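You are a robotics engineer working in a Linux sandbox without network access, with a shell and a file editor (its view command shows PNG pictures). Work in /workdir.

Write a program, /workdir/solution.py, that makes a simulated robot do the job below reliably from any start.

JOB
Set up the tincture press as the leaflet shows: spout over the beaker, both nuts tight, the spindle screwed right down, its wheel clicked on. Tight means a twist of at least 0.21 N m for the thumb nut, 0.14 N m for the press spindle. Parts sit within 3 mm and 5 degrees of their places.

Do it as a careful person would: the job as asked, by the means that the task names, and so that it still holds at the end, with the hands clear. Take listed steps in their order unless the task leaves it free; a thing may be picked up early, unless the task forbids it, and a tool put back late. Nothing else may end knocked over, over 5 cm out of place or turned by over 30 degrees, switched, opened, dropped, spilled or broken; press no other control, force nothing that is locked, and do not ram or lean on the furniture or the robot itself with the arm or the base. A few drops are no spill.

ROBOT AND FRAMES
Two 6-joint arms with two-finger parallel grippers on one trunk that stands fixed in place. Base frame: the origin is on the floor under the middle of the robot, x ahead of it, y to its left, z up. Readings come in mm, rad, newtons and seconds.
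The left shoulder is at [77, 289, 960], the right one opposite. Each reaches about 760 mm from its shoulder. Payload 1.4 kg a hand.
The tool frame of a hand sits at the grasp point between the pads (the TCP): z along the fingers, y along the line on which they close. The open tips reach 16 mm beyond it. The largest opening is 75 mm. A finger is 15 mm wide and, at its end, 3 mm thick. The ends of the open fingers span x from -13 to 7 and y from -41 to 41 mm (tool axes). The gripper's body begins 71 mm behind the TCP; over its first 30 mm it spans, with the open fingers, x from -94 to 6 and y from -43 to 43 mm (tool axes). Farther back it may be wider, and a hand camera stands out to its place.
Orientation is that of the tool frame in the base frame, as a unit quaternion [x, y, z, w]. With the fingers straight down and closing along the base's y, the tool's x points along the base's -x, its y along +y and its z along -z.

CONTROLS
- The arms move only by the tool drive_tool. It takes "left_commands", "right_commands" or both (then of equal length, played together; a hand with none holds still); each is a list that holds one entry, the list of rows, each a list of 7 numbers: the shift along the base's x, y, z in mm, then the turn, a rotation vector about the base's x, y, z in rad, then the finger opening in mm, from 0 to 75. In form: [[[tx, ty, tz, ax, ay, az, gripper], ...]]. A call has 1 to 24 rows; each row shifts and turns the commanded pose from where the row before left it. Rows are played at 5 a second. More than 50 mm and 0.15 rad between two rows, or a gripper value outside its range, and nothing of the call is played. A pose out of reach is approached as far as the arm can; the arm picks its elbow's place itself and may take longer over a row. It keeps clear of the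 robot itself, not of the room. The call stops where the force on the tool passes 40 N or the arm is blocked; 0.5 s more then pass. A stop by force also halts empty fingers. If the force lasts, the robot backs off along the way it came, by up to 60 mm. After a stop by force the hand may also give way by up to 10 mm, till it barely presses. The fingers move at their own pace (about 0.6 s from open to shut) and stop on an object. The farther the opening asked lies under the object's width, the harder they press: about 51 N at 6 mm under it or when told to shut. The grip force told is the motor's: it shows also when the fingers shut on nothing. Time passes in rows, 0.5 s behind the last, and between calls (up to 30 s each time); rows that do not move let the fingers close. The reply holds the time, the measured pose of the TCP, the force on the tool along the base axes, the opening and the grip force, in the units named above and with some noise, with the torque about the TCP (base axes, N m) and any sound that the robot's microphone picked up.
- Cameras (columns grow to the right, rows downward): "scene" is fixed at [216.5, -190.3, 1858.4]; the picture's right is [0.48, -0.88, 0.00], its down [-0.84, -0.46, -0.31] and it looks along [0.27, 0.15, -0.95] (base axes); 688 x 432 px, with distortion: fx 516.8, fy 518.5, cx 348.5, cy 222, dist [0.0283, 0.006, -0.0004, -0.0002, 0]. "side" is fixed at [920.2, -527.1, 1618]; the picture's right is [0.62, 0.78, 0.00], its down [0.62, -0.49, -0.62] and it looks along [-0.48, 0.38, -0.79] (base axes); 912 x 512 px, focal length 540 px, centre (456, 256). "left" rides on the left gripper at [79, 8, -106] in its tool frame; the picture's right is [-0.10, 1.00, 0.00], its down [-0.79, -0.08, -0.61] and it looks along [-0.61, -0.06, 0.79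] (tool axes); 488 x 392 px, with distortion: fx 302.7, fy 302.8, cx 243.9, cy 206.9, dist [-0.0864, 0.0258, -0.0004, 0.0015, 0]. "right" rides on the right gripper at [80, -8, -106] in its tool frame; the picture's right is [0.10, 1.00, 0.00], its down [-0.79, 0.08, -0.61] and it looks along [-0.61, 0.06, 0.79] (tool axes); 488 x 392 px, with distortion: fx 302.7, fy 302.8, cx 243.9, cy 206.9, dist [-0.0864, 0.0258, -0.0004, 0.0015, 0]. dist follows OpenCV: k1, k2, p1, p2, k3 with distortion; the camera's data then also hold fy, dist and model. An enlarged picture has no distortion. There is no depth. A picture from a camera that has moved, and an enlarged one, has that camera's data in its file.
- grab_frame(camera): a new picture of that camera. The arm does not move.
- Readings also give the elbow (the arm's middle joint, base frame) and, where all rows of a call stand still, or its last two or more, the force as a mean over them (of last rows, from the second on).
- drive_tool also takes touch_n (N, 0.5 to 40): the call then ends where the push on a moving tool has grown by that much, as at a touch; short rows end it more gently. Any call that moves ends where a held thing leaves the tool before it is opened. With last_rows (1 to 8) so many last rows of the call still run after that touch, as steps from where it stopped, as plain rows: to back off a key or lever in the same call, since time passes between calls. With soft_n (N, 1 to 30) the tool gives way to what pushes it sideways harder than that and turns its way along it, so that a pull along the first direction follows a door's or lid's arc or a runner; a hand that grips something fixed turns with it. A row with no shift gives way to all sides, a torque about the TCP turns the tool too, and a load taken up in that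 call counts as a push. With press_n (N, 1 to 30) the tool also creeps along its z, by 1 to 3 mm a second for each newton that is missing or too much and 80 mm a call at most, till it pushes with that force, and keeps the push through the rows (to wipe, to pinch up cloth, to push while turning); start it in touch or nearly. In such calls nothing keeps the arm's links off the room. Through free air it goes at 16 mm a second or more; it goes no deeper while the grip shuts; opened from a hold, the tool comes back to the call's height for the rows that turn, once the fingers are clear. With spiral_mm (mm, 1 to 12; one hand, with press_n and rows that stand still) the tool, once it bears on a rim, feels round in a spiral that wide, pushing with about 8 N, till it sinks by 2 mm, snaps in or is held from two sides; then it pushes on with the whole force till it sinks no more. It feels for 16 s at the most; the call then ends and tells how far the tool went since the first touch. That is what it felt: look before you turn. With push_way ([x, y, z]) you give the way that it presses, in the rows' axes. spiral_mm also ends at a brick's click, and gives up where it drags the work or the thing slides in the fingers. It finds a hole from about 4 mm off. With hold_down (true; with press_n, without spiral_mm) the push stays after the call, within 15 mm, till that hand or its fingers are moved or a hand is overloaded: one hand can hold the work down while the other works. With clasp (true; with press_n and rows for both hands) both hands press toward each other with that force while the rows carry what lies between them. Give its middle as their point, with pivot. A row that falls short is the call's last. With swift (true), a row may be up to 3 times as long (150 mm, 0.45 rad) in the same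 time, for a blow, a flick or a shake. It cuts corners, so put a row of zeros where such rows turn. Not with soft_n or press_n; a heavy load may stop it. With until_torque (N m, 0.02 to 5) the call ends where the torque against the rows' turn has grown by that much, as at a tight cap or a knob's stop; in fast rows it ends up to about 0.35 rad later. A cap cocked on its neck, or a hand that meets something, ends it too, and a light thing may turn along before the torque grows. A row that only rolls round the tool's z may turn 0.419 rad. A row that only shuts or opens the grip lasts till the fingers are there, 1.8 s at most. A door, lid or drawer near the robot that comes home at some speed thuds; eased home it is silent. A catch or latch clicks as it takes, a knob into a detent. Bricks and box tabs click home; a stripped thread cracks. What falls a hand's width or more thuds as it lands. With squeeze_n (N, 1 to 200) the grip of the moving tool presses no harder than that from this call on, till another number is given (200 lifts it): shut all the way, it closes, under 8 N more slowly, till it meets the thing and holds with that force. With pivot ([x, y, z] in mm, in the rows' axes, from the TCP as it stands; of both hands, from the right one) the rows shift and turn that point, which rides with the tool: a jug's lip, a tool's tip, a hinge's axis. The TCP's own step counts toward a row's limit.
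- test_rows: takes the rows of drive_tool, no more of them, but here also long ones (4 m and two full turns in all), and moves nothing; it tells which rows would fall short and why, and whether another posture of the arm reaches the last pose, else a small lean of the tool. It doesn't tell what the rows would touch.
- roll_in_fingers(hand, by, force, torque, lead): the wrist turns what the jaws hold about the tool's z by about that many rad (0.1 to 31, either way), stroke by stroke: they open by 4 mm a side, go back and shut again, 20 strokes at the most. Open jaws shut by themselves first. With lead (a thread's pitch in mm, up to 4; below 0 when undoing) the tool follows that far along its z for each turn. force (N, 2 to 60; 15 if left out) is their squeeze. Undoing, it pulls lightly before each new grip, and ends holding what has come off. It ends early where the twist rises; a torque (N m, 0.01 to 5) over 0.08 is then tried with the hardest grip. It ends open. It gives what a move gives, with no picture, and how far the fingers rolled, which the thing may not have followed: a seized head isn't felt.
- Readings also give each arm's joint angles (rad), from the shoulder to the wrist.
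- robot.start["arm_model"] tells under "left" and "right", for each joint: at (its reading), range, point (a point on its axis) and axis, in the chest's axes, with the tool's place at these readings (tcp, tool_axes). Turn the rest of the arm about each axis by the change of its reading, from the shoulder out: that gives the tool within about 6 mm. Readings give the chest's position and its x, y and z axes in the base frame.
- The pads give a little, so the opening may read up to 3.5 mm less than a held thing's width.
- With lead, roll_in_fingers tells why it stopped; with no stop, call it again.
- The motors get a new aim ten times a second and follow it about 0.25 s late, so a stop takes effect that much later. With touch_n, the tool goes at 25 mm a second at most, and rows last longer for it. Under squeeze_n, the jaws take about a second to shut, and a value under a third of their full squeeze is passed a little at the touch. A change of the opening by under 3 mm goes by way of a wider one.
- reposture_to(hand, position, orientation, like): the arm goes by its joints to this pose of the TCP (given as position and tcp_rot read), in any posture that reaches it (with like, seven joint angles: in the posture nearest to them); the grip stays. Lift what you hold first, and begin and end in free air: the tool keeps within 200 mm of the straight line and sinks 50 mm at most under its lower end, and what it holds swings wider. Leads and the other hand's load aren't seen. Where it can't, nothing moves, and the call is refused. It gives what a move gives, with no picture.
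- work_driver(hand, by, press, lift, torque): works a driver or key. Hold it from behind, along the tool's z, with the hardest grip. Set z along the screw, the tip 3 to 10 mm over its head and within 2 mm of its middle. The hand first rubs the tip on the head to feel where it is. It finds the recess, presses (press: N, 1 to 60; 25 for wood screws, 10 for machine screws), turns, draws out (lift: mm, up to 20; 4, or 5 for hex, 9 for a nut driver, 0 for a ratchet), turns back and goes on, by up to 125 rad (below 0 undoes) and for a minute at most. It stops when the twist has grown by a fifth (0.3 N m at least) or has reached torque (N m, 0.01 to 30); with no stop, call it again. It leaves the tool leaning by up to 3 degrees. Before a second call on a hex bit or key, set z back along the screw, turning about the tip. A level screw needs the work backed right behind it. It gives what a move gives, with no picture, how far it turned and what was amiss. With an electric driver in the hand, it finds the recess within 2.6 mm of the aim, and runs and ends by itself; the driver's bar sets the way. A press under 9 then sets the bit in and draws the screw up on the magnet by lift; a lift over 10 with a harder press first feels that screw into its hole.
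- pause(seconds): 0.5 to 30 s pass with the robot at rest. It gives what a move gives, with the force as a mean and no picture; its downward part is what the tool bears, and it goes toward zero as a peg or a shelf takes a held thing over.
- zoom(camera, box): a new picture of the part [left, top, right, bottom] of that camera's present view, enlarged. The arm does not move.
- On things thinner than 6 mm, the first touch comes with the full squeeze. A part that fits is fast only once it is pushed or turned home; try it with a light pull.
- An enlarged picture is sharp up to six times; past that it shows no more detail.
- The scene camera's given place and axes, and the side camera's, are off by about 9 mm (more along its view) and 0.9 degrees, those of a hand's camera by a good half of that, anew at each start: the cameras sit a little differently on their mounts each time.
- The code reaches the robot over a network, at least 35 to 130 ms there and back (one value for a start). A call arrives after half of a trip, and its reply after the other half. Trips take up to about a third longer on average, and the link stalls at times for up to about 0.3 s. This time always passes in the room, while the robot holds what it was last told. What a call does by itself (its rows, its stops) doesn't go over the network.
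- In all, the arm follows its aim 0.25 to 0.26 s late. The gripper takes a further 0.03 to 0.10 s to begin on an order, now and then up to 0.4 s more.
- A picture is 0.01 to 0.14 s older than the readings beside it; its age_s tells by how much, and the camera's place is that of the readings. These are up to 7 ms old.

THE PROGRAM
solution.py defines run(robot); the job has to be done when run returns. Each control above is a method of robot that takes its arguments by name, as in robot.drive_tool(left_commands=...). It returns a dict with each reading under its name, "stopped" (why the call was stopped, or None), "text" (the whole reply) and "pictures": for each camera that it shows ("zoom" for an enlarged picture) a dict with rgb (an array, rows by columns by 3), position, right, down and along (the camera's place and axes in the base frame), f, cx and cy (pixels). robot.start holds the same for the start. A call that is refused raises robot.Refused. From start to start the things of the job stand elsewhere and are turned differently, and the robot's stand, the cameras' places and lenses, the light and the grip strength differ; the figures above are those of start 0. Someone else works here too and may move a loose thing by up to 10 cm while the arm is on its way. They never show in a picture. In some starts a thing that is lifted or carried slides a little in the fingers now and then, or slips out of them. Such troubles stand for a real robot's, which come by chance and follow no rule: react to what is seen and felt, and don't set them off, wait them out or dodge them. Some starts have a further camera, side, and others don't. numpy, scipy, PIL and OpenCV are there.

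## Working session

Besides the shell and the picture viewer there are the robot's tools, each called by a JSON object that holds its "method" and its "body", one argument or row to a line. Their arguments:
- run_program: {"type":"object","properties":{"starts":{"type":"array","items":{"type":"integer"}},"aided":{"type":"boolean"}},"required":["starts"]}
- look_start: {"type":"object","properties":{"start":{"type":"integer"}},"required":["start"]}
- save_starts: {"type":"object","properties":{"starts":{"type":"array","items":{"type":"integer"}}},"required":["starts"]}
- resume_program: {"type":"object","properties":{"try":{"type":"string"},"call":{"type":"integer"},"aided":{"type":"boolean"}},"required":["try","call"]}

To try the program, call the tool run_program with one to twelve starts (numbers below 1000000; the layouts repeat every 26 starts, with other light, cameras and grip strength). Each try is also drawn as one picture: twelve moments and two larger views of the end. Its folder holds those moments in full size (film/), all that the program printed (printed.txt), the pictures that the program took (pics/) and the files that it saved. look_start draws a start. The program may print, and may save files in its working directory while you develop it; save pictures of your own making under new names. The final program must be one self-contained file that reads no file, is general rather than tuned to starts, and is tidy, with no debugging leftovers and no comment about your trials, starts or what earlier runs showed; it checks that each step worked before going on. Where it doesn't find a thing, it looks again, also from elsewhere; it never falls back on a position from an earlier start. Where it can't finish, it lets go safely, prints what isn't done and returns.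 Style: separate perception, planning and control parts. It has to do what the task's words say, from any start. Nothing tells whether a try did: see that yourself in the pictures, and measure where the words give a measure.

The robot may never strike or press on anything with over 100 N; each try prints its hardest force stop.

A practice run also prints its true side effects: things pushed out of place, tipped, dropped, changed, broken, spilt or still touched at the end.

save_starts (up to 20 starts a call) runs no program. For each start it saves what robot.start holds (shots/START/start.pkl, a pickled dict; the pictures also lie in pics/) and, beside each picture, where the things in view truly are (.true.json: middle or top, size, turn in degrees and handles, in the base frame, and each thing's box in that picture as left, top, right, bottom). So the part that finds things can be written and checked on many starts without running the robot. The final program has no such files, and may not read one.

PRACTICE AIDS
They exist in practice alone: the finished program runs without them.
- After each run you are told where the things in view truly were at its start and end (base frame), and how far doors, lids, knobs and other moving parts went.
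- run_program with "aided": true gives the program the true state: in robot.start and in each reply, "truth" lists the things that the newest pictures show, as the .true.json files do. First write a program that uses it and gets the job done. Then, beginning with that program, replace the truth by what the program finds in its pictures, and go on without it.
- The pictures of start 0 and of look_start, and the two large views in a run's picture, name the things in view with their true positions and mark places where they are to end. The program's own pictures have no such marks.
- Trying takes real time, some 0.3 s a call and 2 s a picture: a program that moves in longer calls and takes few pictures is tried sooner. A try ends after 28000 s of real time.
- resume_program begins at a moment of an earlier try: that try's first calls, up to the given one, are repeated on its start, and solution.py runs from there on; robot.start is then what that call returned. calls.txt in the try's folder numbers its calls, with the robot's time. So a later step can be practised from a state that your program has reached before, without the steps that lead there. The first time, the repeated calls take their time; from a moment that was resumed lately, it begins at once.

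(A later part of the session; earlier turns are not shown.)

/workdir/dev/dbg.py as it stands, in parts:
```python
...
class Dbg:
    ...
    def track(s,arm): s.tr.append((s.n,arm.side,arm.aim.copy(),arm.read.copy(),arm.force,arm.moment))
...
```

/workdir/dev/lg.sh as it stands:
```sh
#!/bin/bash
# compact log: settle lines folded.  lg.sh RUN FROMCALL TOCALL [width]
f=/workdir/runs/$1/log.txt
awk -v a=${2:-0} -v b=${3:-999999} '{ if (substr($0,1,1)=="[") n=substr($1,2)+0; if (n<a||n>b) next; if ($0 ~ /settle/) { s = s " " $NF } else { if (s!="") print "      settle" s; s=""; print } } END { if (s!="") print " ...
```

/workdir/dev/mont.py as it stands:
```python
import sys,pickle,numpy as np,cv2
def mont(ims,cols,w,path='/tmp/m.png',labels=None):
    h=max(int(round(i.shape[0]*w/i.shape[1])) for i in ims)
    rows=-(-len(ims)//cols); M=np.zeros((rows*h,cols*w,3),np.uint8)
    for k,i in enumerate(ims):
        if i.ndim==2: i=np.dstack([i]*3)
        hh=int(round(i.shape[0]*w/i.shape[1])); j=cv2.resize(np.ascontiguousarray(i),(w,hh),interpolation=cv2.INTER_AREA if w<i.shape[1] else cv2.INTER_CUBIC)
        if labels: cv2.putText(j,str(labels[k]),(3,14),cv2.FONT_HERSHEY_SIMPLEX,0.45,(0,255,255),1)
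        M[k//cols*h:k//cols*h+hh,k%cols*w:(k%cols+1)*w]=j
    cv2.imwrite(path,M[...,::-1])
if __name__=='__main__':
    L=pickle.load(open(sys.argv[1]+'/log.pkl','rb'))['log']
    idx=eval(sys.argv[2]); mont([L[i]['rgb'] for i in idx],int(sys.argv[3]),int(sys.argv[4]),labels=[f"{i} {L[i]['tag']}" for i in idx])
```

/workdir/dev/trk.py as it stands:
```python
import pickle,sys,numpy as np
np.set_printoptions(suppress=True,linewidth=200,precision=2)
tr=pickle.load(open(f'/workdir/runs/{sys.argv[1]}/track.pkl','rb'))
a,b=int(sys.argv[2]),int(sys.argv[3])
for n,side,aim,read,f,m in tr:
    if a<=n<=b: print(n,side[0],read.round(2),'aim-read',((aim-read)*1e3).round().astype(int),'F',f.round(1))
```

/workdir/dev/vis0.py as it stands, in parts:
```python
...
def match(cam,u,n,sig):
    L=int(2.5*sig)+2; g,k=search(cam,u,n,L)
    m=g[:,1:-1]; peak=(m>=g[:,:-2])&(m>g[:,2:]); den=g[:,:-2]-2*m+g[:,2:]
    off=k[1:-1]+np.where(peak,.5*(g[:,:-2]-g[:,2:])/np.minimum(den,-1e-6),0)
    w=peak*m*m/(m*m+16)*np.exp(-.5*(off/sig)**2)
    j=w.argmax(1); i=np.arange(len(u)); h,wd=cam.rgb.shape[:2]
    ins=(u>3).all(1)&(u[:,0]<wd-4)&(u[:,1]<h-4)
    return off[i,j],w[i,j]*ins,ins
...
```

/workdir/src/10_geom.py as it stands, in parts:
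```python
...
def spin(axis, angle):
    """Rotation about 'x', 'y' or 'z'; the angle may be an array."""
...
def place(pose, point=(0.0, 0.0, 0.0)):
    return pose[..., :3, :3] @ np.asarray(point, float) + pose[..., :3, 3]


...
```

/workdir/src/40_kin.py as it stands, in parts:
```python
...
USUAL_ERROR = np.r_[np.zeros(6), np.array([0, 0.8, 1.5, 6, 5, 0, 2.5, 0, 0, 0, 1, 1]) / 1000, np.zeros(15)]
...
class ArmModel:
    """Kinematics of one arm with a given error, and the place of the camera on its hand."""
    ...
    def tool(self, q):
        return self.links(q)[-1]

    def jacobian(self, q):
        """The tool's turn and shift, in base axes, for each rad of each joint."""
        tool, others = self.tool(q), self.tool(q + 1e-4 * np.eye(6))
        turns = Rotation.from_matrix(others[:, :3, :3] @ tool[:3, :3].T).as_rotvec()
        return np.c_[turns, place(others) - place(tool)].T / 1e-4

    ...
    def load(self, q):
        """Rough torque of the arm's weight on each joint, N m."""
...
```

```bash
cd /workdir; python3 dev/trk.py 026_start6 335 347; python3 dev/trk.py 026_start6 398 404;  echo; python3 dev/trk.py 026_start2 229 258; grep -E "^\[(23[2-9]|24[01]) .*settle" runs/026_start2/log.txt; python3 dev/ld.py 026_start6 "117,118,119,120" 4 390
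```

```text
336 l [0.22 0.48 1.39 1.29 1.37 1.86] aim-read [-11  -7   2 -52   9  38] F [ 1.1 -1.7  0.2]
339 l [0.22 0.47 1.41 1.27 1.37 1.86] aim-read [-12 -22   9 -65  20  36] F [ 1.9 -2.5  1. ]
340 l [0.22 0.47 1.41 1.27 1.38 1.86] aim-read [ -3 -26   0 -64  28  42] F [-6.3  0.9 -3.3]
341 l [0.22 0.47 1.41 1.27 1.38 1.86] aim-read [ -4 -26   0 -67  25  40] F [ 1.6 -0.4 -1.4]
342 l [0.22 0.46 1.41 1.27 1.39 1.87] aim-read [ -2 -29  -1 -70  28  44] F [ 3.2 -0.6 -0.3]
343 l [0.23 0.46 1.42 1.27 1.4  1.87] aim-read [ -5 -31  -1 -73  22  44] F [ 6.7 -1.9  1. ]
344 l [0.22 0.47 1.42 1.27 1.37 1.87] aim-read [-17  -7   0 -81  -4  37] F [-3.2 -1.6 -0.3]
345 l [0.23 0.46 1.42 1.27 1.39 1.88] aim-read [ -7 -31  -2 -83  22  46] F [ 5.7 -1.  -0.1]
346 l [0.23 0.47 1.41 1.29 1.39 1.87] aim-read [  0  18   9 -16   2   5] F [-5.8  0.5  1.9]
398 l [0.05 0.44 1.69 0.99 0.82 1.7 ] aim-read [ -2 -21 -21   5 -14   3] F [-2.   0.2 -4.2]
401 l [-0.02  0.49  1.79  0.77  0.6   1.7 ] aim-read [ -5   9   2 -24   6  19] F [-1.4 -0.3  1.9]
402 l [-0.02  0.49  1.8   0.74  0.6   1.72] aim-read [ -1 -21  -1  -9  23  10] F [ 1.7  1.6 -1.3]
403 l [-0.02  0.49  1.8   0.74  0.61  1.72] aim-read [ -1 -19   0  -5  13   9] F [-0.1 -0.1 -1. ]
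404 l [-0.02  0.5   1.79  0.74  0.6   1.72] aim-read [-1 27  2 -4 16  0] F [-5.8  0.2  4. ]

229 l [ 0.38  0.44  1.94  0.2   1.49 -0.12] aim-read [  0 -27  -3 -10   2   2] F [ 2.7 -1.5 -5. ]
232 l [ 0.87  0.87  0.97  0.77  1.37 -0.32] aim-read [ -2 -37  18 -36 -15  -8] F [  9.  -10.9  -1.1]
235 l [ 0.86  0.86  1.    0.73  1.37 -0.31] aim-read [ -3 -30  11 -29  -7   4] F [ 3.5 -4.7 -1.2]
236 l [ 0.86  0.86  1.01  0.72  1.37 -0.3 ] aim-read [ -2 -27  -1 -20  -3   3] F [-2.2  2.2 -3.1]
237 l [ 0.86  0.86  1.01  0.72  1.37 -0.3 ] aim-read [ -2 -29   0 -21   0  -1] F [ 8.7 -9.5 -1.2]
238 l [ 0.86  0.86  1.01  0.72  1.37 -0.3 ] aim-read [  1 -31  -1 -20   2  -9] F [ 4.4 -5.1 -1.5]
239 l [ 0.86  0.85  1.01  0.71  1.37 -0.3 ] aim-read [  1 -30  -1 -16   0  -9] F [ 4.5 -4.8 -2.9]
240 l [ 0.86  0.84  1.02  0.72  1.35 -0.37] aim-read [ -1 -24  -9  -5 -15 -13] F [ 0.9 -2.  -2.3]
241 l [ 0.87  0.84  1.01  0.72  1.36 -0.34] aim-read [ -1 -26   1 -25  -3   0] F [ 1.7 -0.5 -1.8]
242 l [ 0.87  0.85  1.04  0.67  1.37 -0.3 ] aim-read [  0  12   4 -10   6  -3] F [ 4.  -4.   4.3]
243 l [ 0.87  0.85  1.05  0.67  1.37 -0.3 ] aim-read [  0  16  23 -31   2 -13] F [-1.4  2.4  2.4]
246 l [ 0.86  0.84  1.    0.75  1.37 -0.3 ] aim-read [  1 -14 -29   3   0   0] F [-5.4  5.8 -6.1]
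249 l [ 0.85  0.8   1.14  0.61  1.35 -0.31] aim-read [ -4 -34   9 -33 -10  -7] F [ 3.6 -4.5 -2.2]
250 l [ 0.86  0.8   1.14  0.6   1.35 -0.29] aim-read [ -2 -26  -6 -21  -4   1] F [ 1.3 -1.2 -2.6]
251 l [ 0.86  0.79  1.15  0.59  1.35 -0.29] aim-read [ -1 -27  -3 -22   2   0] F [ 9.8 -9.3  0.7]
252 l [ 0.86  0.79  1.15  0.59  1.35 -0.29] aim-read [  0 -31   0 -27   0   0] F [ 2.6 -3.5 -1.6]
253 l [ 0.86  0.79  1.15  0.59  1.35 -0.29] aim-read [  1 -32   0 -25   0   0] F [ 3.2 -3.4 -2.3]
254 l [ 0.86  0.79  1.15  0.58  1.35 -0.29] aim-read [ -2 -30   0 -24  -2   0] F [ 5.8 -5.9 -1.6]
255 l [ 0.86  0.79  1.15  0.58  1.35 -0.29] aim-read [ -1 -31   0 -27   0   0] F [-0.4  0.5 -3.8]
256 l [ 0.86  0.79  1.16  0.56  1.35 -0.3 ] aim-read [ -1  14  11 -21 -10 -13] F [ 1.4 -0.6  2.4]
257 l [ 0.86  0.79  1.18  0.53  1.34 -0.3 ] aim-read [ -1  19  11  -8  -7 -15] F [ 1.1 -0.5  3. ]
[235 t522 r1287]    settle [-27.  -24.3  -3.1   4.5  -6.1   9.8] 8.59
[236 t522 r1290]    settle [-20.1 -24.7 -12.7   4.   -4.6   8.9] 7.09
[237 t523 r1293]    settle [-18.5 -23.9 -13.5   3.9  -4.4   7.9] 6.67
[238 t524 r1296]    settle [-14.2 -20.2 -13.4   3.   -3.4   6.8] 5.30
[239 t525 r1297]    settle [ -8.3 -14.  -11.9   1.9  -2.2   4.2] 3.40
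[240 t526 r1299]    settle [-17.4   7.5  58.8   1.7  -4.2   3.2] 4.72
```

View /tmp/m.png

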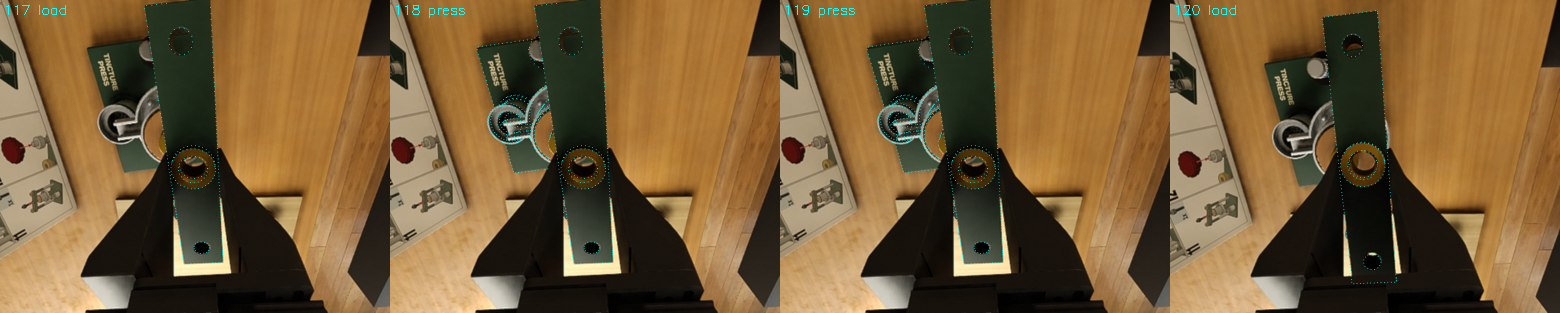

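```bash
cd /workdir; export OMP_NUM_THREADS=1; cat > dev/trk2.py <<'E'
import sys; A=sys.argv; sys.argv=['x']
exec(open('/workdir/dev/ld.py').read().split("if __name__")[0])
tr=pickle.load(open(f'/workdir/runs/{A[1]}/track.pkl','rb'))
for n,side,aim,read,f,m in tr:
    if int(A[2])<=n<=int(A[3]):
        M=ArmModel(side,0*USUAL_ERROR); a,r=M.tool(aim),M.tool(read); J=M.jacobian(read)
        tq=J.T@np.r_[m,f/1000]
        print(n,side[0],read.round(2),'a-r',((aim-read)*1e3).round().astype(int),'rot',(Rotation.from_matrix(a[:3,:3]@r[:3,:3].T).as_rotvec()*1e3).round().astype(int),'pos',(place(a)-place(r)).round().astype(int),'tq',tq.round(2))
E
python3 dev/trk2.py 026_start6 284 346; grep -E "aim left" runs/026_start6/log.txt | sed -n 18,32p
```

```text
284 l [0.89 0.92 1.24 0.49 1.61 0.08] a-r [-1  1  0  1 -2 -8] rot [ 3  0 -7] pos [ 0  1 -1] tq [-0.07 -0.06  0.05  0.06  0.02  0.01]
285 l [0.89 0.92 1.24 0.49 1.61 0.08] a-r [ -1  14   0 -15   0  -7] rot [ 3 -3 -6] pos [ 1  0 -7] tq [-0.04 -0.25  0.17  0.3   0.04  0.01]
287 l [0.89 0.87 1.21 0.56 1.61 0.08] a-r [  0  -8 -20  13   0   2] rot [-12  -8   2] pos [ 2 -3 10] tq [-0.56  1.17  0.21 -0.35  0.17  0.03]
289 l [0.52 0.43 1.29 0.94 1.63 0.08] a-r [ -8 -17  19 -17  -3  -9] rot [ -5 -13  -1] pos [1 4 3] tq [ 0.32 -0.59 -2.18 -1.85 -0.14  0.08]
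292 l [0.52 0.42 1.33 0.9  1.62 0.07] a-r [ -6 -18  24 -26  -7  -6] rot [-13 -16  -2] pos [1 2 2] tq [ 1.   -0.94 -3.24 -2.64 -0.31  0.18]
293 l [0.52 0.42 1.34 0.9  1.62 0.07] a-r [-2 15 -4 -8  0 -8] rot [ 5  2 -5] pos [ 3  0 -5] tq [ 0.21  0.94  1.86  1.3  -0.11  0.09]
294 l [0.52 0.42 1.34 0.9  1.61 0.07] a-r [  0   0   0 -11   2  -8] rot [  0 -11  -6] pos [ 2 -1  1] tq [-0.28  0.9   1.66  1.14  0.11  0.  ]
295 l [0.52 0.42 1.34 0.89 1.61 0.05] a-r [ 0  0 -2 -4  1 -7] rot [ 1 -7 -6] pos [1 0 1] tq [ 0.39 -0.14 -0.65 -0.53 -0.12  0.08]
296 l [0.52 0.43 1.34 0.89 1.61 0.05] a-r [ 1 26  1 -2  0  0] rot [12 22 -1] pos [  0  -1 -12] tq [-0.22 -0.48  1.09  1.34  0.09 -0.05]
298 l [0.52 0.47 1.61 0.58 1.62 0.07] a-r [  1  10  34 -42   9   6] rot [5 0 8] pos [ -1   1 -12] tq [ 0.15 -3.02 -1.9  -0.3  -0.06 -0.01]
301 l [0.52 0.47 1.61 0.58 1.61 0.07] a-r [-1  2 -1 -1  2  2] rot [2 0 4] pos [ 1  1 -1] tq [ 0.31  0.18  0.85  0.54 -0.05 -0.01]
303 l [0.52 0.45 1.51 0.71 1.61 0.07] a-r [  1 -19  -5   6   0   0] rot [ -9 -16  -1] pos [ 0 -1 10] tq [ 0.4   1.41  1.08  0.2  -0.17  0.04]
307 l [-2.21 -0.23  1.66  1.43  1.57 -0.02] a-r [-1  2 -6 12  2  2] rot [-7 -4  4] pos [ 1 -2  1] tq [-0.06  0.01 -0.32 -0.39  0.06 -0.06]
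309 r [ 0.18  0.62  1.71  0.77  1.61 -0.87] a-r [ 4 11  2  3  5 -7] rot [-8 16 12] pos [-3  0 -4] tq [ 0.01 -0.89 -1.13 -0.47  0.05 -0.  ]
311 r [ 0.17  0.73  1.72  0.66  1.58 -0.88] a-r [-5  7 15 -9 -2 -6] rot [-1 14  2] pos [-5 -2 -6] tq [ 0.09 -0.8  -0.32  0.12  0.07  0.  ]
313 r [ 0.17  0.73  1.72  0.68  1.59 -0.88] a-r [-3  0  3 -5  6  0] rot [-6 -4 -3] pos [ 0 -2  0] tq [-0.45  0.72  1.73  1.1   0.08  0.17]
314 r [ 0.17  0.72  1.72  0.67  1.59 -0.88] a-r [ 2  1  0 -1  1  0] rot [-1  0  2] pos [0 0 0] tq [ 0.19 -0.51 -1.33 -0.85  0.01 -0.07]
316 r [ 0.17  0.67  1.69  0.76  1.59 -0.88] a-r [ -1 -27 -11  14   2   0] rot [  2 -25  -1] pos [ 5  0 12] tq [ 0.03  1.41  0.81 -0.09 -0.13 -0.  ]
318 r [ 0.98  0.95  1.27  0.89  1.57 -0.65] a-r [ 6 -3 -6  7  3 11] rot [ 0 -4 -5] pos [-2  2  3] tq [-0.13  1.56  2.62  1.75  0.02  0.13]
320 r [ 0.98  0.97  1.28  0.86  1.57 -0.65] a-r [  0  22   7 -19   9   9] rot [-13  -2  -9] pos [ -1  -3 -11] tq [ 0.52 -2.24 -1.36 -0.19 -0.14 -0.05]
321 r [ 0.97  0.96  1.28  0.86  1.57 -0.65] a-r [ 1  2  0 -3  1  0] rot [ 0 -2  1] pos [ 0  0 -1] tq [ 0.24 -0.37 -0.52 -0.38 -0.07 -0.04]
323 r [ 0.97  0.92  1.23  0.97  1.57 -0.65] a-r [  1 -27  12  -9   0   0] rot [ 21 -14   1] pos [1 3 9] tq [-0.21  1.37  1.08  0.29 -0.02  0.06]
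325 r [-2.18 -0.21  1.64  1.37  1.59 -0.02] a-r [-8 -7 13 -3  6  3] rot [  5   2 -13] pos [-1  3 -2] tq [ 0.29 -0.51 -1.46 -0.86 -0.18  0.04]
327 l [ 0.9   0.88  1.33  1.13  1.71 -0.65] a-r [-10  22 -32   2  -2 -17] rot [-8  0 -5] pos [ 7 -2 -3] tq [-0.47  0.82  2.02  1.53 -0.04  0.21]
329 l [ 0.9   0.97  1.33  1.04  1.69 -0.66] a-r [ -5  10  16 -15  -9  -6] rot [ 3 16  1] pos [-2  4 -8] tq [ 0.26 -0.49  0.02  0.36 -0.06  0.07]
331 l [ 0.9   0.97  1.33  1.04  1.69 -0.65] a-r [-1 -1  1  0 -7  6] rot [-4  4  7] pos [-1  0  0] tq [-0.02  0.41  0.57  0.32 -0.    0.01]
333 l [ 0.9   0.93  1.3   1.11  1.69 -0.65] a-r [  0 -33  -1  14   0   4] rot [-16 -13   4] pos [ 1 -2 13] tq [ 0.23  1.57  0.81 -0.21 -0.3   0.01]
336 l [0.22 0.48 1.39 1.29 1.37 1.86] a-r [-11  -7   2 -52   9  38] rot [ -2 -50  49] pos [15  3  2] tq [ 0.67 -0.01 -0.33 -0.25 -0.2  -0.15]
339 l [0.22 0.47 1.41 1.27 1.37 1.86] a-r [-12 -22   9 -65  20  36] rot [  3 -74  48] pos [17  5  6] tq [ 0.8  -0.37 -0.82 -0.52 -0.33 -0.08]
340 l [0.22 0.47 1.41 1.27 1.38 1.86] a-r [ -3 -26   0 -64  28  42] rot [  9 -86  46] pos [18  3  9] tq [ 0.9   1.24  2.35  1.4   0.06 -0.52]
341 l [0.22 0.47 1.41 1.27 1.38 1.86] a-r [ -4 -26   0 -67  25  40] rot [  4 -89  44] pos [18  2 10] tq [ 0.14  0.5  -0.05 -0.37 -0.04 -0.17]
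342 l [0.22 0.46 1.41 1.27 1.39 1.87] a-r [ -2 -29  -1 -70  28  44] rot [  5 -97  46] pos [19  1 11] tq [-0.04  0.12 -0.68 -0.7  -0.08 -0.1 ]
343 l [0.23 0.46 1.42 1.27 1.4  1.87] a-r [ -5 -31  -1 -73  22  44] rot [  -3 -100   49] pos [20  2 13] tq [-0.11 -0.38 -1.91 -1.54 -0.26  0.06]
344 l [0.22 0.47 1.42 1.27 1.37 1.87] a-r [-17  -7   0 -81  -4  37] rot [-22 -77  54] pos [22  2  5] tq [ 1.29  0.23  0.85  0.73 -0.21 -0.3 ]
345 l [0.23 0.46 1.42 1.27 1.39 1.88] a-r [ -7 -31  -2 -83  22  46] rot [  -5 -110   53] pos [23  2 13] tq [-0.22  0.03 -1.35 -1.28 -0.03 -0.05]
346 l [0.23 0.47 1.41 1.29 1.39 1.87] a-r [  0  18   9 -16   2   5] rot [ 5 12  5] pos [ 1  0 -9] tq [ 0.68 -0.66  0.92  1.3   0.04 -0.2 ]
[616 t1217 r3466] aim left [-0.7 -5.4 10.8 -7.8 -1.  -1.5]
[628 t1243 r3520] aim left [-0.2  3.9 -6.3  4.9 -0.9  0.8]
[655 t1306 r3672] aim left [  1.1  10.9 -15.1  13.3   4.9   4.4]
[680 t1339 r3747] aim left [ 3.   1.5 -2.7  0.4 -1.5  5.5]
[729 t1428 r3898] aim left [  0.2   7.9 -15.7  10.4  -1.7   1.8]
[738 t1444 r3937] aim left [-0.3 -4.7  8.9 -6.6 -0.3 -1.9]
[776 t1538 r4165] aim left [-0.4 -2.9  5.1 -4.  -0.7 -2. ]
[786 t1557 r4210] aim left [  0.5   9.7 -14.9  19.2   1.1   7.9]
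[805 t1583 r4271] aim left [ 4.8 -6.5 13.  -9.2 -0.7  8.1]
[835 t1642 r4411] aim left [ 0.  -3.8  6.2 -2.9 -1.7  2.1]
[876 t1718 r4648] aim left [   0.4  -43.3  164.3 -114.7  -14.8    5.9]
```

```bash
cd /workdir; grep -E "^\[(33[4-9]|34[0-6]|35[7-9]|36[0-6]) " runs/026_start6/log.txt | cut -c1-170;  sed -n 333,340p runs/026_start6/calls.txt; python3 dev/ld.py 026_start6 "117,123" 2 800 raw
```

```text
[334 t609 r1662] load 0.80 [ 0.8  1.8 -2.4 -0.1 -0.1 -0.1] w 30.00 #116
[334 t609 r1662] bring 4.27 0.00
[337 t619 r1684] load 0.72 [-0.1 -1.  -0.8 -0.2  0.   0.1] w 30.00 #117
[338 t619 r1687] press 0.56 drift [ 0.  -2.2  1.6 -0.6  1.3  2.4] ['#118', '#119']
[339 t622 r1694]    settle [ -3.2 -60.7  38.   17.1   1.9   3.8] 17.60
[340 t623 r1696]    settle [-11.  -58.6  35.6  16.6   0.6   4.1] 16.95
[341 t624 r1699]    settle [-17.1 -55.6  32.6  16.4   0.3   3.6] 16.72
[342 t625 r1702]    settle [-19.1 -54.6  32.1  16.5   0.5   3.6] 16.87
[343 t626 r1705]    settle [-31.7 -48.7  31.5  16.3   0.1   3.4] 16.66
[344 t627 r1708]    settle [-10.9 -63.6  29.6  17.6   1.8   4.4] 17.97
[345 t628 r1710] hover [-43.6  25.6 -24.2  -1.1 -16.7  28. ]
[346 t630 r1716] entered [-60.6  31.2 -28.5  -1.6 -18.6  25.3]
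[358 t664 r1827] load 0.70 [-1.2 -0.1 -0.9 -0.1 -0.   0.1] w 30.00 #123
[359 t664 r1830] press 0.57 drift [-2.8 -5.2  2.8 -0.9  1.1  2.7] ['#124', '#125']
[360 t669 r1841]    settle [-31.4 -52.7  33.2  17.6  -0.1   4.5] 17.99
[361 t670 r1843]    settle [-29.7 -52.   33.6  17.5  -0.1   4.6] 17.85
[362 t671 r1846]    settle [-17.7 -56.   30.7  17.8   0.1   3.8] 18.13
[363 t672 r1849]    settle [-25.9 -54.1  26.6  17.3  -0.9   3.8] 17.63
[364 t673 r1853]    settle [-30.4 -49.1  26.8  17.3  -0.3   4.2] 17.54
[365 t674 r1856]    settle [-20.8 -54.6  25.9  18.    0.3   4.2] 18.31
[366 t675 r1859] hover [-44.7  16.7 -23.7  -1.  -17.9  27.1]
333 609.2 s drive_tool
334 609.4 s zoom
335 614.7 s drive_tool
336 619.2 s drive_tool
337 619.3 s zoom
338 619.7 s zoom
339 622.1 s drive_tool
340 623.2 s drive_tool
```

View /tmp/m.png

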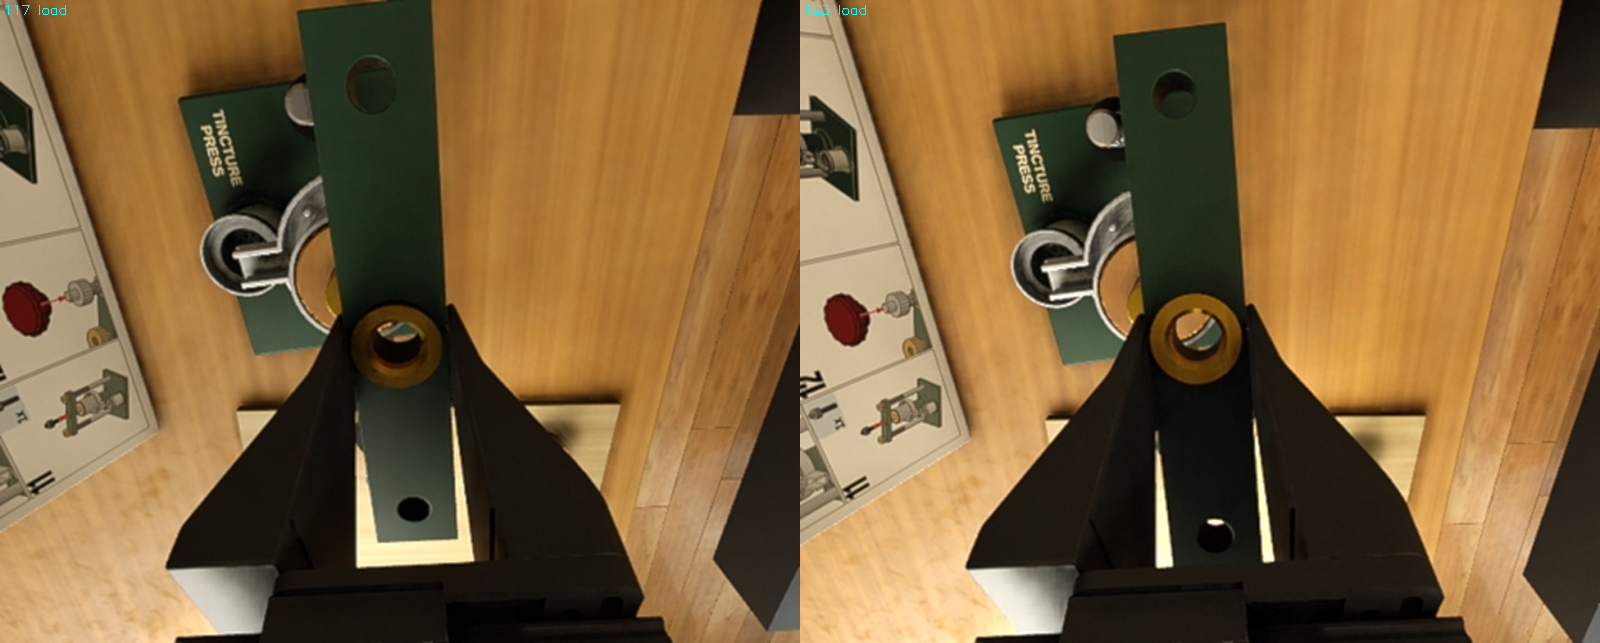

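```bash
cd /workdir; export OMP_NUM_THREADS=1; cat > /tmp/t5.py <<'E'
import sys,re; sys.argv=['x']
exec(open('/workdir/dev/ld.py').read().split("if __name__")[0])
from collections import defaultdict
rows=defaultdict(list)
for d in sorted(glob.glob('/workdir/runs/02[2-6]_start*')):
    try: tr={t[0]:t for t in pickle.load(open(d+'/track.pkl','rb'))}
    except: continue
    L=open(d+'/log.txt').read().splitlines(); kind=None
    for i,l in enumerate(L):
        m=re.match(r'\[(\d+) [^]]*\] take (\w+) (\w+) cost \S+ tilt (\S+)',l)
        if m: kind,tilt=m[2],float(m[4])
        if '] bring ' in l:
            for l2 in L[i+1:i+8]:
                m=re.match(r'\[(\d+) .*settle \[(.*)\]',l2)
                if m:
                    n=int(m[1]); e=np.array(m[2].split(),float); t=tr.get(n)
                    if t is not None:
                        az=t[3][0]*(1 if t[1]=='right' else -1); R=spin('z',-az)[:3,:3]
                        rows[kind].append((d[-10:],tilt,(R@e[:3]).round(),(R@e[3:]).round(1),((t[2]-t[3])*1e3).round()))
                    break
for k,v in rows.items():
    if k in ('basket','pan','bar','pouch','beaker','spindle'):
      for r in v: print(k,*r)
    else: print(k,np.median([r[2] for r in v],0),np.median([r[3] for r in v],0))
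E
python3 /tmp/t5.py
```

```text
beaker 22_start27 12.0 [ 4. -3.  2.] [-0.6  2.   2. ] [ 1.  5. 13. -6. 11. -2.]
beaker 22_start53 12.0 [7. 0. 2.] [0.7 1.2 1.5] [ 4. 14.  2. -0. 14.  9.]
beaker 023_start1 12.0 [ 0. -5.  5.] [0.2 1.  1. ] [ 1.  7. 12. -9.  0. -0.]
beaker 23_start53 12.0 [ 6. -1.  6.] [1.5 1.4 0.6] [ 3. 18. -2. -1. 12. 11.]
beaker 026_start2 12.0 [ 3. -5. -2.] [ 0.5 -0.4  2.9] [ -0. -24.  19. -12.   9.  -2.]
beaker 026_start3 -15.0 [-2. -2. -2.] [ 0.4 -1.   0.4] [  6. -14.   9.  -9.   4.   5.]
beaker 026_start4 -30.0 [-1. -1.  1.] [ 2.5 -0.4  1.3] [ -4.  22. -31.  20.  -7.   2.]
beaker 026_start5 -30.0 [  3. -15.  -0.] [5.2 0.3 2.4] [ -2.  13. -14. -15. -10.  -5.]
beaker 026_start6 -15.0 [-1. -6. -2.] [ 2.2 -0.3  1.4] [-2.  2.  2. -7.  0. -7.]
beaker 026_start7 -30.0 [-6. -4.  2.] [ 0.4 -0.  -1.7] [ -6. -15.  20. -22. -12.   8.]
beaker 026_start9 12.0 [ 4. -5.  4.] [0.4 1.2 1.4] [ -3.   8.  12.  -9. -10.  -8.]
strainer [ 0. -4.  2.] [1.1 0.1 0.8]
pan 22_start27 0.0 [ 1. -6. -2.] [1.6 0.6 1.8] [ 3. 10.  5. -6.  7.  3.]
pan 22_start53 0.0 [ 1. -9.  3.] [4.  0.6 3.7] [ 3. 13. -8.  1.  7.  7.]
pan 026_start2 12.0 [ 4. -8.  0.] [0.1 0.9 3.7] [ -5. -25.  19. -13.  -3.   5.]
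pan 026_start3 -15.0 [ 2. -9. -3.] [ 2.8 -0.3  4.3] [ -0. -14.  -8.   2.   0.   4.]
pan 026_start4 -0.0 [ -1. -12.   5.] [ 0.8 -1.2  0.9] [  2. -23.  23. -23.   7. -13.]
pan 026_start5 -15.0 [ -4. -19.  -3.] [ 4.5 -0.4  2.3] [  6. -16.  10. -25.  12.   4.]
pan 026_start6 -15.0 [ 2. -5.  0.] [1.6 2.  1.3] [-3. 12.  3. -6. -0. -9.]
pan 026_start7 -30.0 [ -1. -16.   1.] [ 4.  -0.8  3.3] [  1. -15.  -0. -14.  -2.   9.]
pan 026_start9 -30.0 [-6. -9.  4.] [1.  0.5 4.1] [ -8.   2.  -3.  -5. -11.   2.]
basket 22_start53 0.0 [ 1. -4.  0.] [2.5 0.3 3.9] [  2.  15. -12.   7.   0.   2.]
basket 026_start2 -30.0 [  1. -36.  -3.] [ 7.6 -0.6  9.8] [ -3. -30.  11. -29.  -7.   4.]
basket 026_start2 -15.0 [  0. -13.   1.] [ 3.2 -0.3  4. ] [ -6. -19.   1.  -6.  -7.  -8.]
basket 026_start3 -0.0 [4. 0. 0.] [-0.4  0.3  3.2] [-4. -3.  1.  4. 12.  0.]
basket 026_start4 -30.0 [ -1. -30.  -2.] [ 8.6 -0.3  6.4] [  0.  12.  -7. -20.  -3.   4.]
basket 026_start5 -15.0 [  1. -18.  -4.] [3.2 1.2 6.2] [  1.  -1.   1. -12.  -7.  12.]
basket 026_start6 -0.0 [ 3. -8. -2.] [ 1.6 -1.   5.8] [ -1. -21.  -3.   3.   9.   8.]
basket 026_start7 34.0 [-25. -15.  -2.] [ 3.1 -3.9  4.5] [ -5. -14.   9. -21. -32.  -3.]
basket 026_start9 -30.0 [-13.  -8.  -0.] [ 2.6 -2.9  3.3] [  1.   1. -22.  -4. -20.  -4.]
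pouch 026_start2 -0.0 [ -6. -12.  -1.] [ 1.5 -0.6  5.2] [ -3. -23.   2.  -3.  -1.  -3.]
pouch 026_start3 -0.0 [  1. -12.  -1.] [ 0.8 -0.1  4.6] [ -4. -26.  10.  -8.  -5.  -6.]
pouch 026_start4 24.0 [ 2.  0. -1.] [0.9 1.3 5.4] [ -1.  16. -18.  16.  -9.  -3.]
pouch 026_start5 12.0 [  0. -16.   4.] [2.3 0.6 2.7] [  6. -22.  13. -19.  -7.   3.]
pouch 026_start6 -0.0 [ 0. -9.  2.] [1.5 0.7 0.7] [ -6. -19.  14. -16.  -6.  -0.]
pouch 026_start7 24.0 [-10. -12.   3.] [ 5.3 -2.   4.6] [ -4.  22. -36.  12. -16.  -0.]
pouch 026_start9 34.0 [ 1. -8.  2.] [1.7 0.2 4.1] [ 4. -5.  1. -4.  0.  8.]
ram [ 0.  -7.   1.5] [1.35 0.9  2.2 ]
sleeve [ 0. -7.  0.] [ 1.2 -0.1  1.3]
bar 026_start2 -30.0 [3. 8. 6.] [-1.2 -0.9  2.3] [ -9.  18. -25.  19. -11. -16.]
bar 026_start3 -30.0 [ -1. -11.   1.] [2.1 0.6 3. ] [  6. -16.   3. -10.   2.   2.]
bar 026_start4 12.0 [  2. -11.  -6.] [-1.2 -0.7 11.7] [ -7. -32.  -5.  15.  -9.  -3.]
bar 026_start6 12.0 [ 10. -60.  38.] [16.3  5.5  3.8] [-12. -22.   9. -65.  20.  36.]
bar 026_start7 -30.0 [ -5. -15.  -5.] [ 3.  -1.3  3.2] [  1. -17.   4. -14.  12.   8.]
nut [ 0. -8.  0.] [ 0.3  -0.35  2.9 ]
spindle 026_start2 -15.0 [ 2. -1. -1.] [-0.6  0.2 -0.6] [ -5. -18.  18. -13.  -9.   0.]
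spindle 026_start3 -30.0 [  7. -17.  -3.] [0.2 0.6 8.3] [  2. -34.  13.  -9.   0.  -3.]
spindle 026_start6 -30.0 [ 1. -9.  2.] [0.1 2.5 4.3] [-10. -23.   7.  -7.   0.   2.]
spindle 026_start7 -15.0 [ -2. -12.   4.] [-0.6  1.   4.4] [  8. -30.  17. -10.   9.   5.]
wheel [ 2.5 -9.5  0. ] [-0.4   0.15  2.25]
```

```bash
cd /workdir; dev/lg.sh 026_start2 62 145 200 | grep -vE " check [a-oq-z]| aim |sight " | head -40; dev/lg.sh 026_start7 54 140 200 | grep -vE " check [a-oq-z]| aim |sight "| head -30; dev/lg.sh 026_start4 210 283 180 | grep -vE " check | press 0| aim "
```

```text
[62 t145] cal right [10.5, 11.1, -1.9, -5.9, -1.1, -14.6, 0.0, 0.4, 0.5, 8.8, 5.2, 0.0, 2.0, 0.0, 0.0, 0.0, 0.7, 0.7, 0.1, -0.5, 0.0, 1.0, 0.1, -1.0, -1.0, -19.0, 0.0, -3.2, 0.5, -0.4, 0.5, 0.3, -0.1]
[62 t145] CHECKPOINT surveyed 62 cpu 161
[62 t145] transfer sleeve to [381.1 -308.2 748.] lean 0.00
[62 t145] take sleeve right cost 0.75 tilt -0.00 open 37.80 back [0. 0. 45.]
[64 t157] inspect sleeve 0.82 shift [-0.7 -0.3 1.3] at [381.1 -212.1 770.3] lean 0.33 TRUE [384, -216, 769] [740, 798] y140 t0 #15
[66 t159] between 0.78 [3. -4.5 0. 0.6 0.1 0.4]
 settle 0.96
[67 t161] width 19.00 19.80
[69 t162] load 0.63 [-4.8 4.2 -0.1 -0. 0. -1.3] w 19.00 #16
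[71 t164] load 0.62 [-0.2 -0.9 -0. 0.1 -0. -0.] w 19.00 #17
[72 t166] down [380.5 -308.9 778.5] [-4.9 4.6 -2.6 -0.6 -1. 1.5]
[76 t174] drag left [-121.2 -70. 0.] from [480.6 -83.4 740.] -83.87 to [397. -142.7 740.] -114.82
[79 t186] press 0.51 drift [2. 8.8 1.3 1.4 0.6 -0.1] ['#18']
[81 t191] post width 17.70
[83 t198] dragged [55.6 36.8 7.] [15. 4.9 -5.5]
[85 t205] STOP drive_tool stopped in row 13 (left hand): the held thing left the tool; the commanded pose is now the measured one
[85 t205] TROUBLE stopped in row 13 (left hand): the held thing left the tool; the commanded pose is now the measured one
[88 t208] TEXT left hand out of reach, approached as far as the arm can: row 5 (row 5: the arm would meet the robot's body; short by 4.0 mm and 0.0 rad)
[88 t208] TROUBLE left hand out of reach, approached as far as the arm can: row 5 (row 5: the arm would meet the robot's body; short by 4.0 mm and 0.0 rad)
[88 t208] CHECKPOINT setback 88 cpu 173
[88 t208] SETBACK the left arm was stopped: a pose was out of reach
[100 t221] check pouch 0.68 [0. 0.1 -0.4]
[100 t221] check pan 0.54 [0.1 0. 0.1]
[100 t221] check press 0.73 [-0.1 -0.4 268.8 -109.6 28.4 -0.] #19
[113 t278] drag right [-52. -30. 0.] from [440.1 -107.6 740.] -113.56 to [390.7 -140.4 740.] -110.61
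[115 t285] press 0.59 drift [3.1 1.3 0.2 -0.2 -1.1 -1.] ['#24']
[117 t289] post width 17.60
[118 t292] dragged [-30.8 19.1 -2.] [4.3 13.3 -2.6]
[132 t304] check pouch 0.69 [0. 0.1 -0.4]
[132 t304] check pan 0.53 [0.4 -0.1 0.5]
[132 t304] check press 0.72 [-0.3 -0. 271.2 1.8 19.3 0.1] #25
[145 t360] CHECKPOINT base 145 cpu 215
[54 t132] cal right [0.9, 9.8, -6.6, -28.8, -15.3, -0.8, 0.0, 0.3, 1.3, 8.4, 4.9, 0.0, 2.9, 0.0, 0.0, 0.0, 0.3, 1.1, 0.4, 0.7, 0.0, 0.5, 0.3, -1.2, -2.8, -10.4, 0.0, -2.3, 0.0, 1.0, 0.4, -0.3, -0.9] [
[54 t132] CHECKPOINT surveyed 54 cpu 137
[54 t132] transfer strainer to [503.3 -289.8 748.] lean 0.00
[54 t132] take strainer right cost 1.66 tilt -0.00 open 65 back [0. 0. 45.]
[56 t141] inspect strainer 0.67 shift [-0.3 0.3 2.] at [387.8 -110.8 753.8] lean 0.66 TRUE [386, -114, 751] [740, 763] y-16 t0 #15
[58 t144] between 0.63 [3.7 -1.4 0.2 0.4 0.4 0.2]
 settle 1.82 0.16
[60 t148] width 45.10 47
[62 t149] load 0.62 [0.6 11.5 -0.1 0.9 0. -0.6] w 45.10 #16
[64 t152] load 0.59 [1.8 -3.1 -0. -0. 0. -0.] w 45.10 #17
[65 t154] down [502.2 -289.6 761.1] [0.4 -0.5 -2.2 -1.1 -0.4 1.6]
[68 t157] drag right [-220. 0. 0.] from [559.4 -118.4 740.] -88.60 to [400. -117.8 740.] -39.75
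[70 t164] press 0.57 drift [0.2 0.6 1.6 0.2 0.5 -3.] ['#18']
[72 t169] post width 17.70
[74 t177] STOP drive_tool stopped in row 16 (right hand): the held thing left the tool; the commanded pose is now the measured one
[74 t177] TROUBLE stopped in row 16 (right hand): the held thing left the tool; the commanded pose is now the measured one
[77 t182] CHECKPOINT setback 77 cpu 148
[77 t182] SETBACK the right arm was stopped: stopped in row 16 (right hand): the held thing left the tool; the commanded pose is now the measured one
[88 t188] check pouch 0.72 [0. 0. -0.]
[88 t188] check pan 0.64 [-0.1 0. 0.2]
[88 t188] check press 0.71 [-0. 0.5 211.4 33.4 41.3 0.2] #19
[103 t260] drag left [-77.3 -20.7 0.] from [465.6 -119.4 740.] -31.46 to [390. -130.6 740.] -39.01
[106 t268] press 0.52 drift [-8.1 1. -8.2 0.3 -0.4 -0.8] ['#24']
[108 t273] post width 17.50
[109 t277] dragged [48. 46.7 3.1] [22.5 -1.2 -6.4]
[111 t283] dragged [-0.9 30.5 2.9] [18.6 2.2 -5.1]
[125 t296] check pouch 0.72 [0. 0. -0.]
[125 t296] check pan 0.64 [-0.1 0. 0.2]
[125 t296] check press 0.75 [-0.3 0.6 209.3 11.1 -7.1 0.3] #25
[138 t350] CHECKPOINT base 138 cpu 188
[210 t406] down [361.9 68.3 761.9] [3.4 -6.7 -4.1 1.3 -0.4 -0.1]
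[215 t416] take pouch right cost 1.93 tilt 12.00 open 65 back [0. 0. 45.]
[218 t430] inspect pouch 0.60 shift [2.5 -2.4 2.8] at [364.4 65.9 764.8] lean 1.04 TRUE [374, 68, 762] [740, 784] y-98 t0 #72
[220 t433] between 0.56 [-10.5 -0.9 -0.4 -2.7 0.2 0.2]
 settle 2.58 0.66
[222 t436] width 46.90 47
[223 t438] STOP drive_tool stopped in row 3 (right hand): the held thing left the tool; the commanded pose is now the measured one
[223 t438] CHECKPOINT setback 223 cpu 194
[223 t438] SETBACK the pouch has slipped out of the fingers
[238 t454] found pouch 0.65 [362. 69. 762.] l0 wheel 0.60 [432. -497. 759.] l23 of ['pouch', 'wheel'] #74
[238 t454] take pouch right cost 1.72 tilt 24.00 open 65 back [0. 0. 45.]
[241 t478] inspect pouch 0.59 shift [0.8 -2. 2.2] at [362.7 66.7 764.3] lean 0.63 TRUE [373, 69, 762] [740, 784] y-96 t0 #75
[243 t481] between 0.54 [2.4 -1.9 -0.2 -2.1 1.9 0.]
 settle 1.70 1.20
[245 t484] width 46.90 47
[247 t486] load 0.53 [-0.6 3.1 0.9 0.4 0.1 -0.1] w 46.90 #76
[247 t486] bring 7.83 0.00
[250 t497] load 0.55 [-5.5 -0.5 -0. 0.2 -0. -0.4] w 46.90 #77
 settle 2.69 2.06 1.39 2.04 2.34 1.78
[258 t506] hover [-15.1 14. -69.8 0.1 -0.3 57.2]
[259 t507] entered [-8.7 8.8 -69.9 1.5 1.4 49.5]
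[260 t509] lowered [-5.5 0.4 -1.3 1.3 1.9 31.2] [-6. -1.9 1.1]
[261 t509] load 0.43 [1.7 -25.9 1. 0.6 -0.4 -0.8] w 46.90 #80
[262 t509] inserted [13.3 14.7 -1.1 0.9 3.3 32.3]
[265 t514] STOP drive_tool stopped in row 3 (right hand): the held thing left the tool; the commanded pose is now the measured one
[265 t514] TROUBLE stopped in row 3 (right hand): the held thing left the tool; the commanded pose is now the measured one
[265 t514] CHECKPOINT setback 265 cpu 217
[265 t514] SETBACK the right arm was stopped: stopped in row 3 (right hand): the held thing left the tool; the commanded pose is now the measured one
[279 t521] found wheel 0.60 [432. -497. 759.] l23 of ['wheel'] #84
[283 t539] placed 0.51 [4.3 9.4 -2618.1 -0.3 -2.4 0.9] TRUE [457, -71, 842] [820, 864] y52 t0 #87
[283 t539] DONE pouch in the basket TRUE [457, -71, 842] [820, 864] y52 t0 want [449.4 -71.6 842.]
[283 t539] CHECKPOINT pouch 283 cpu 228
```

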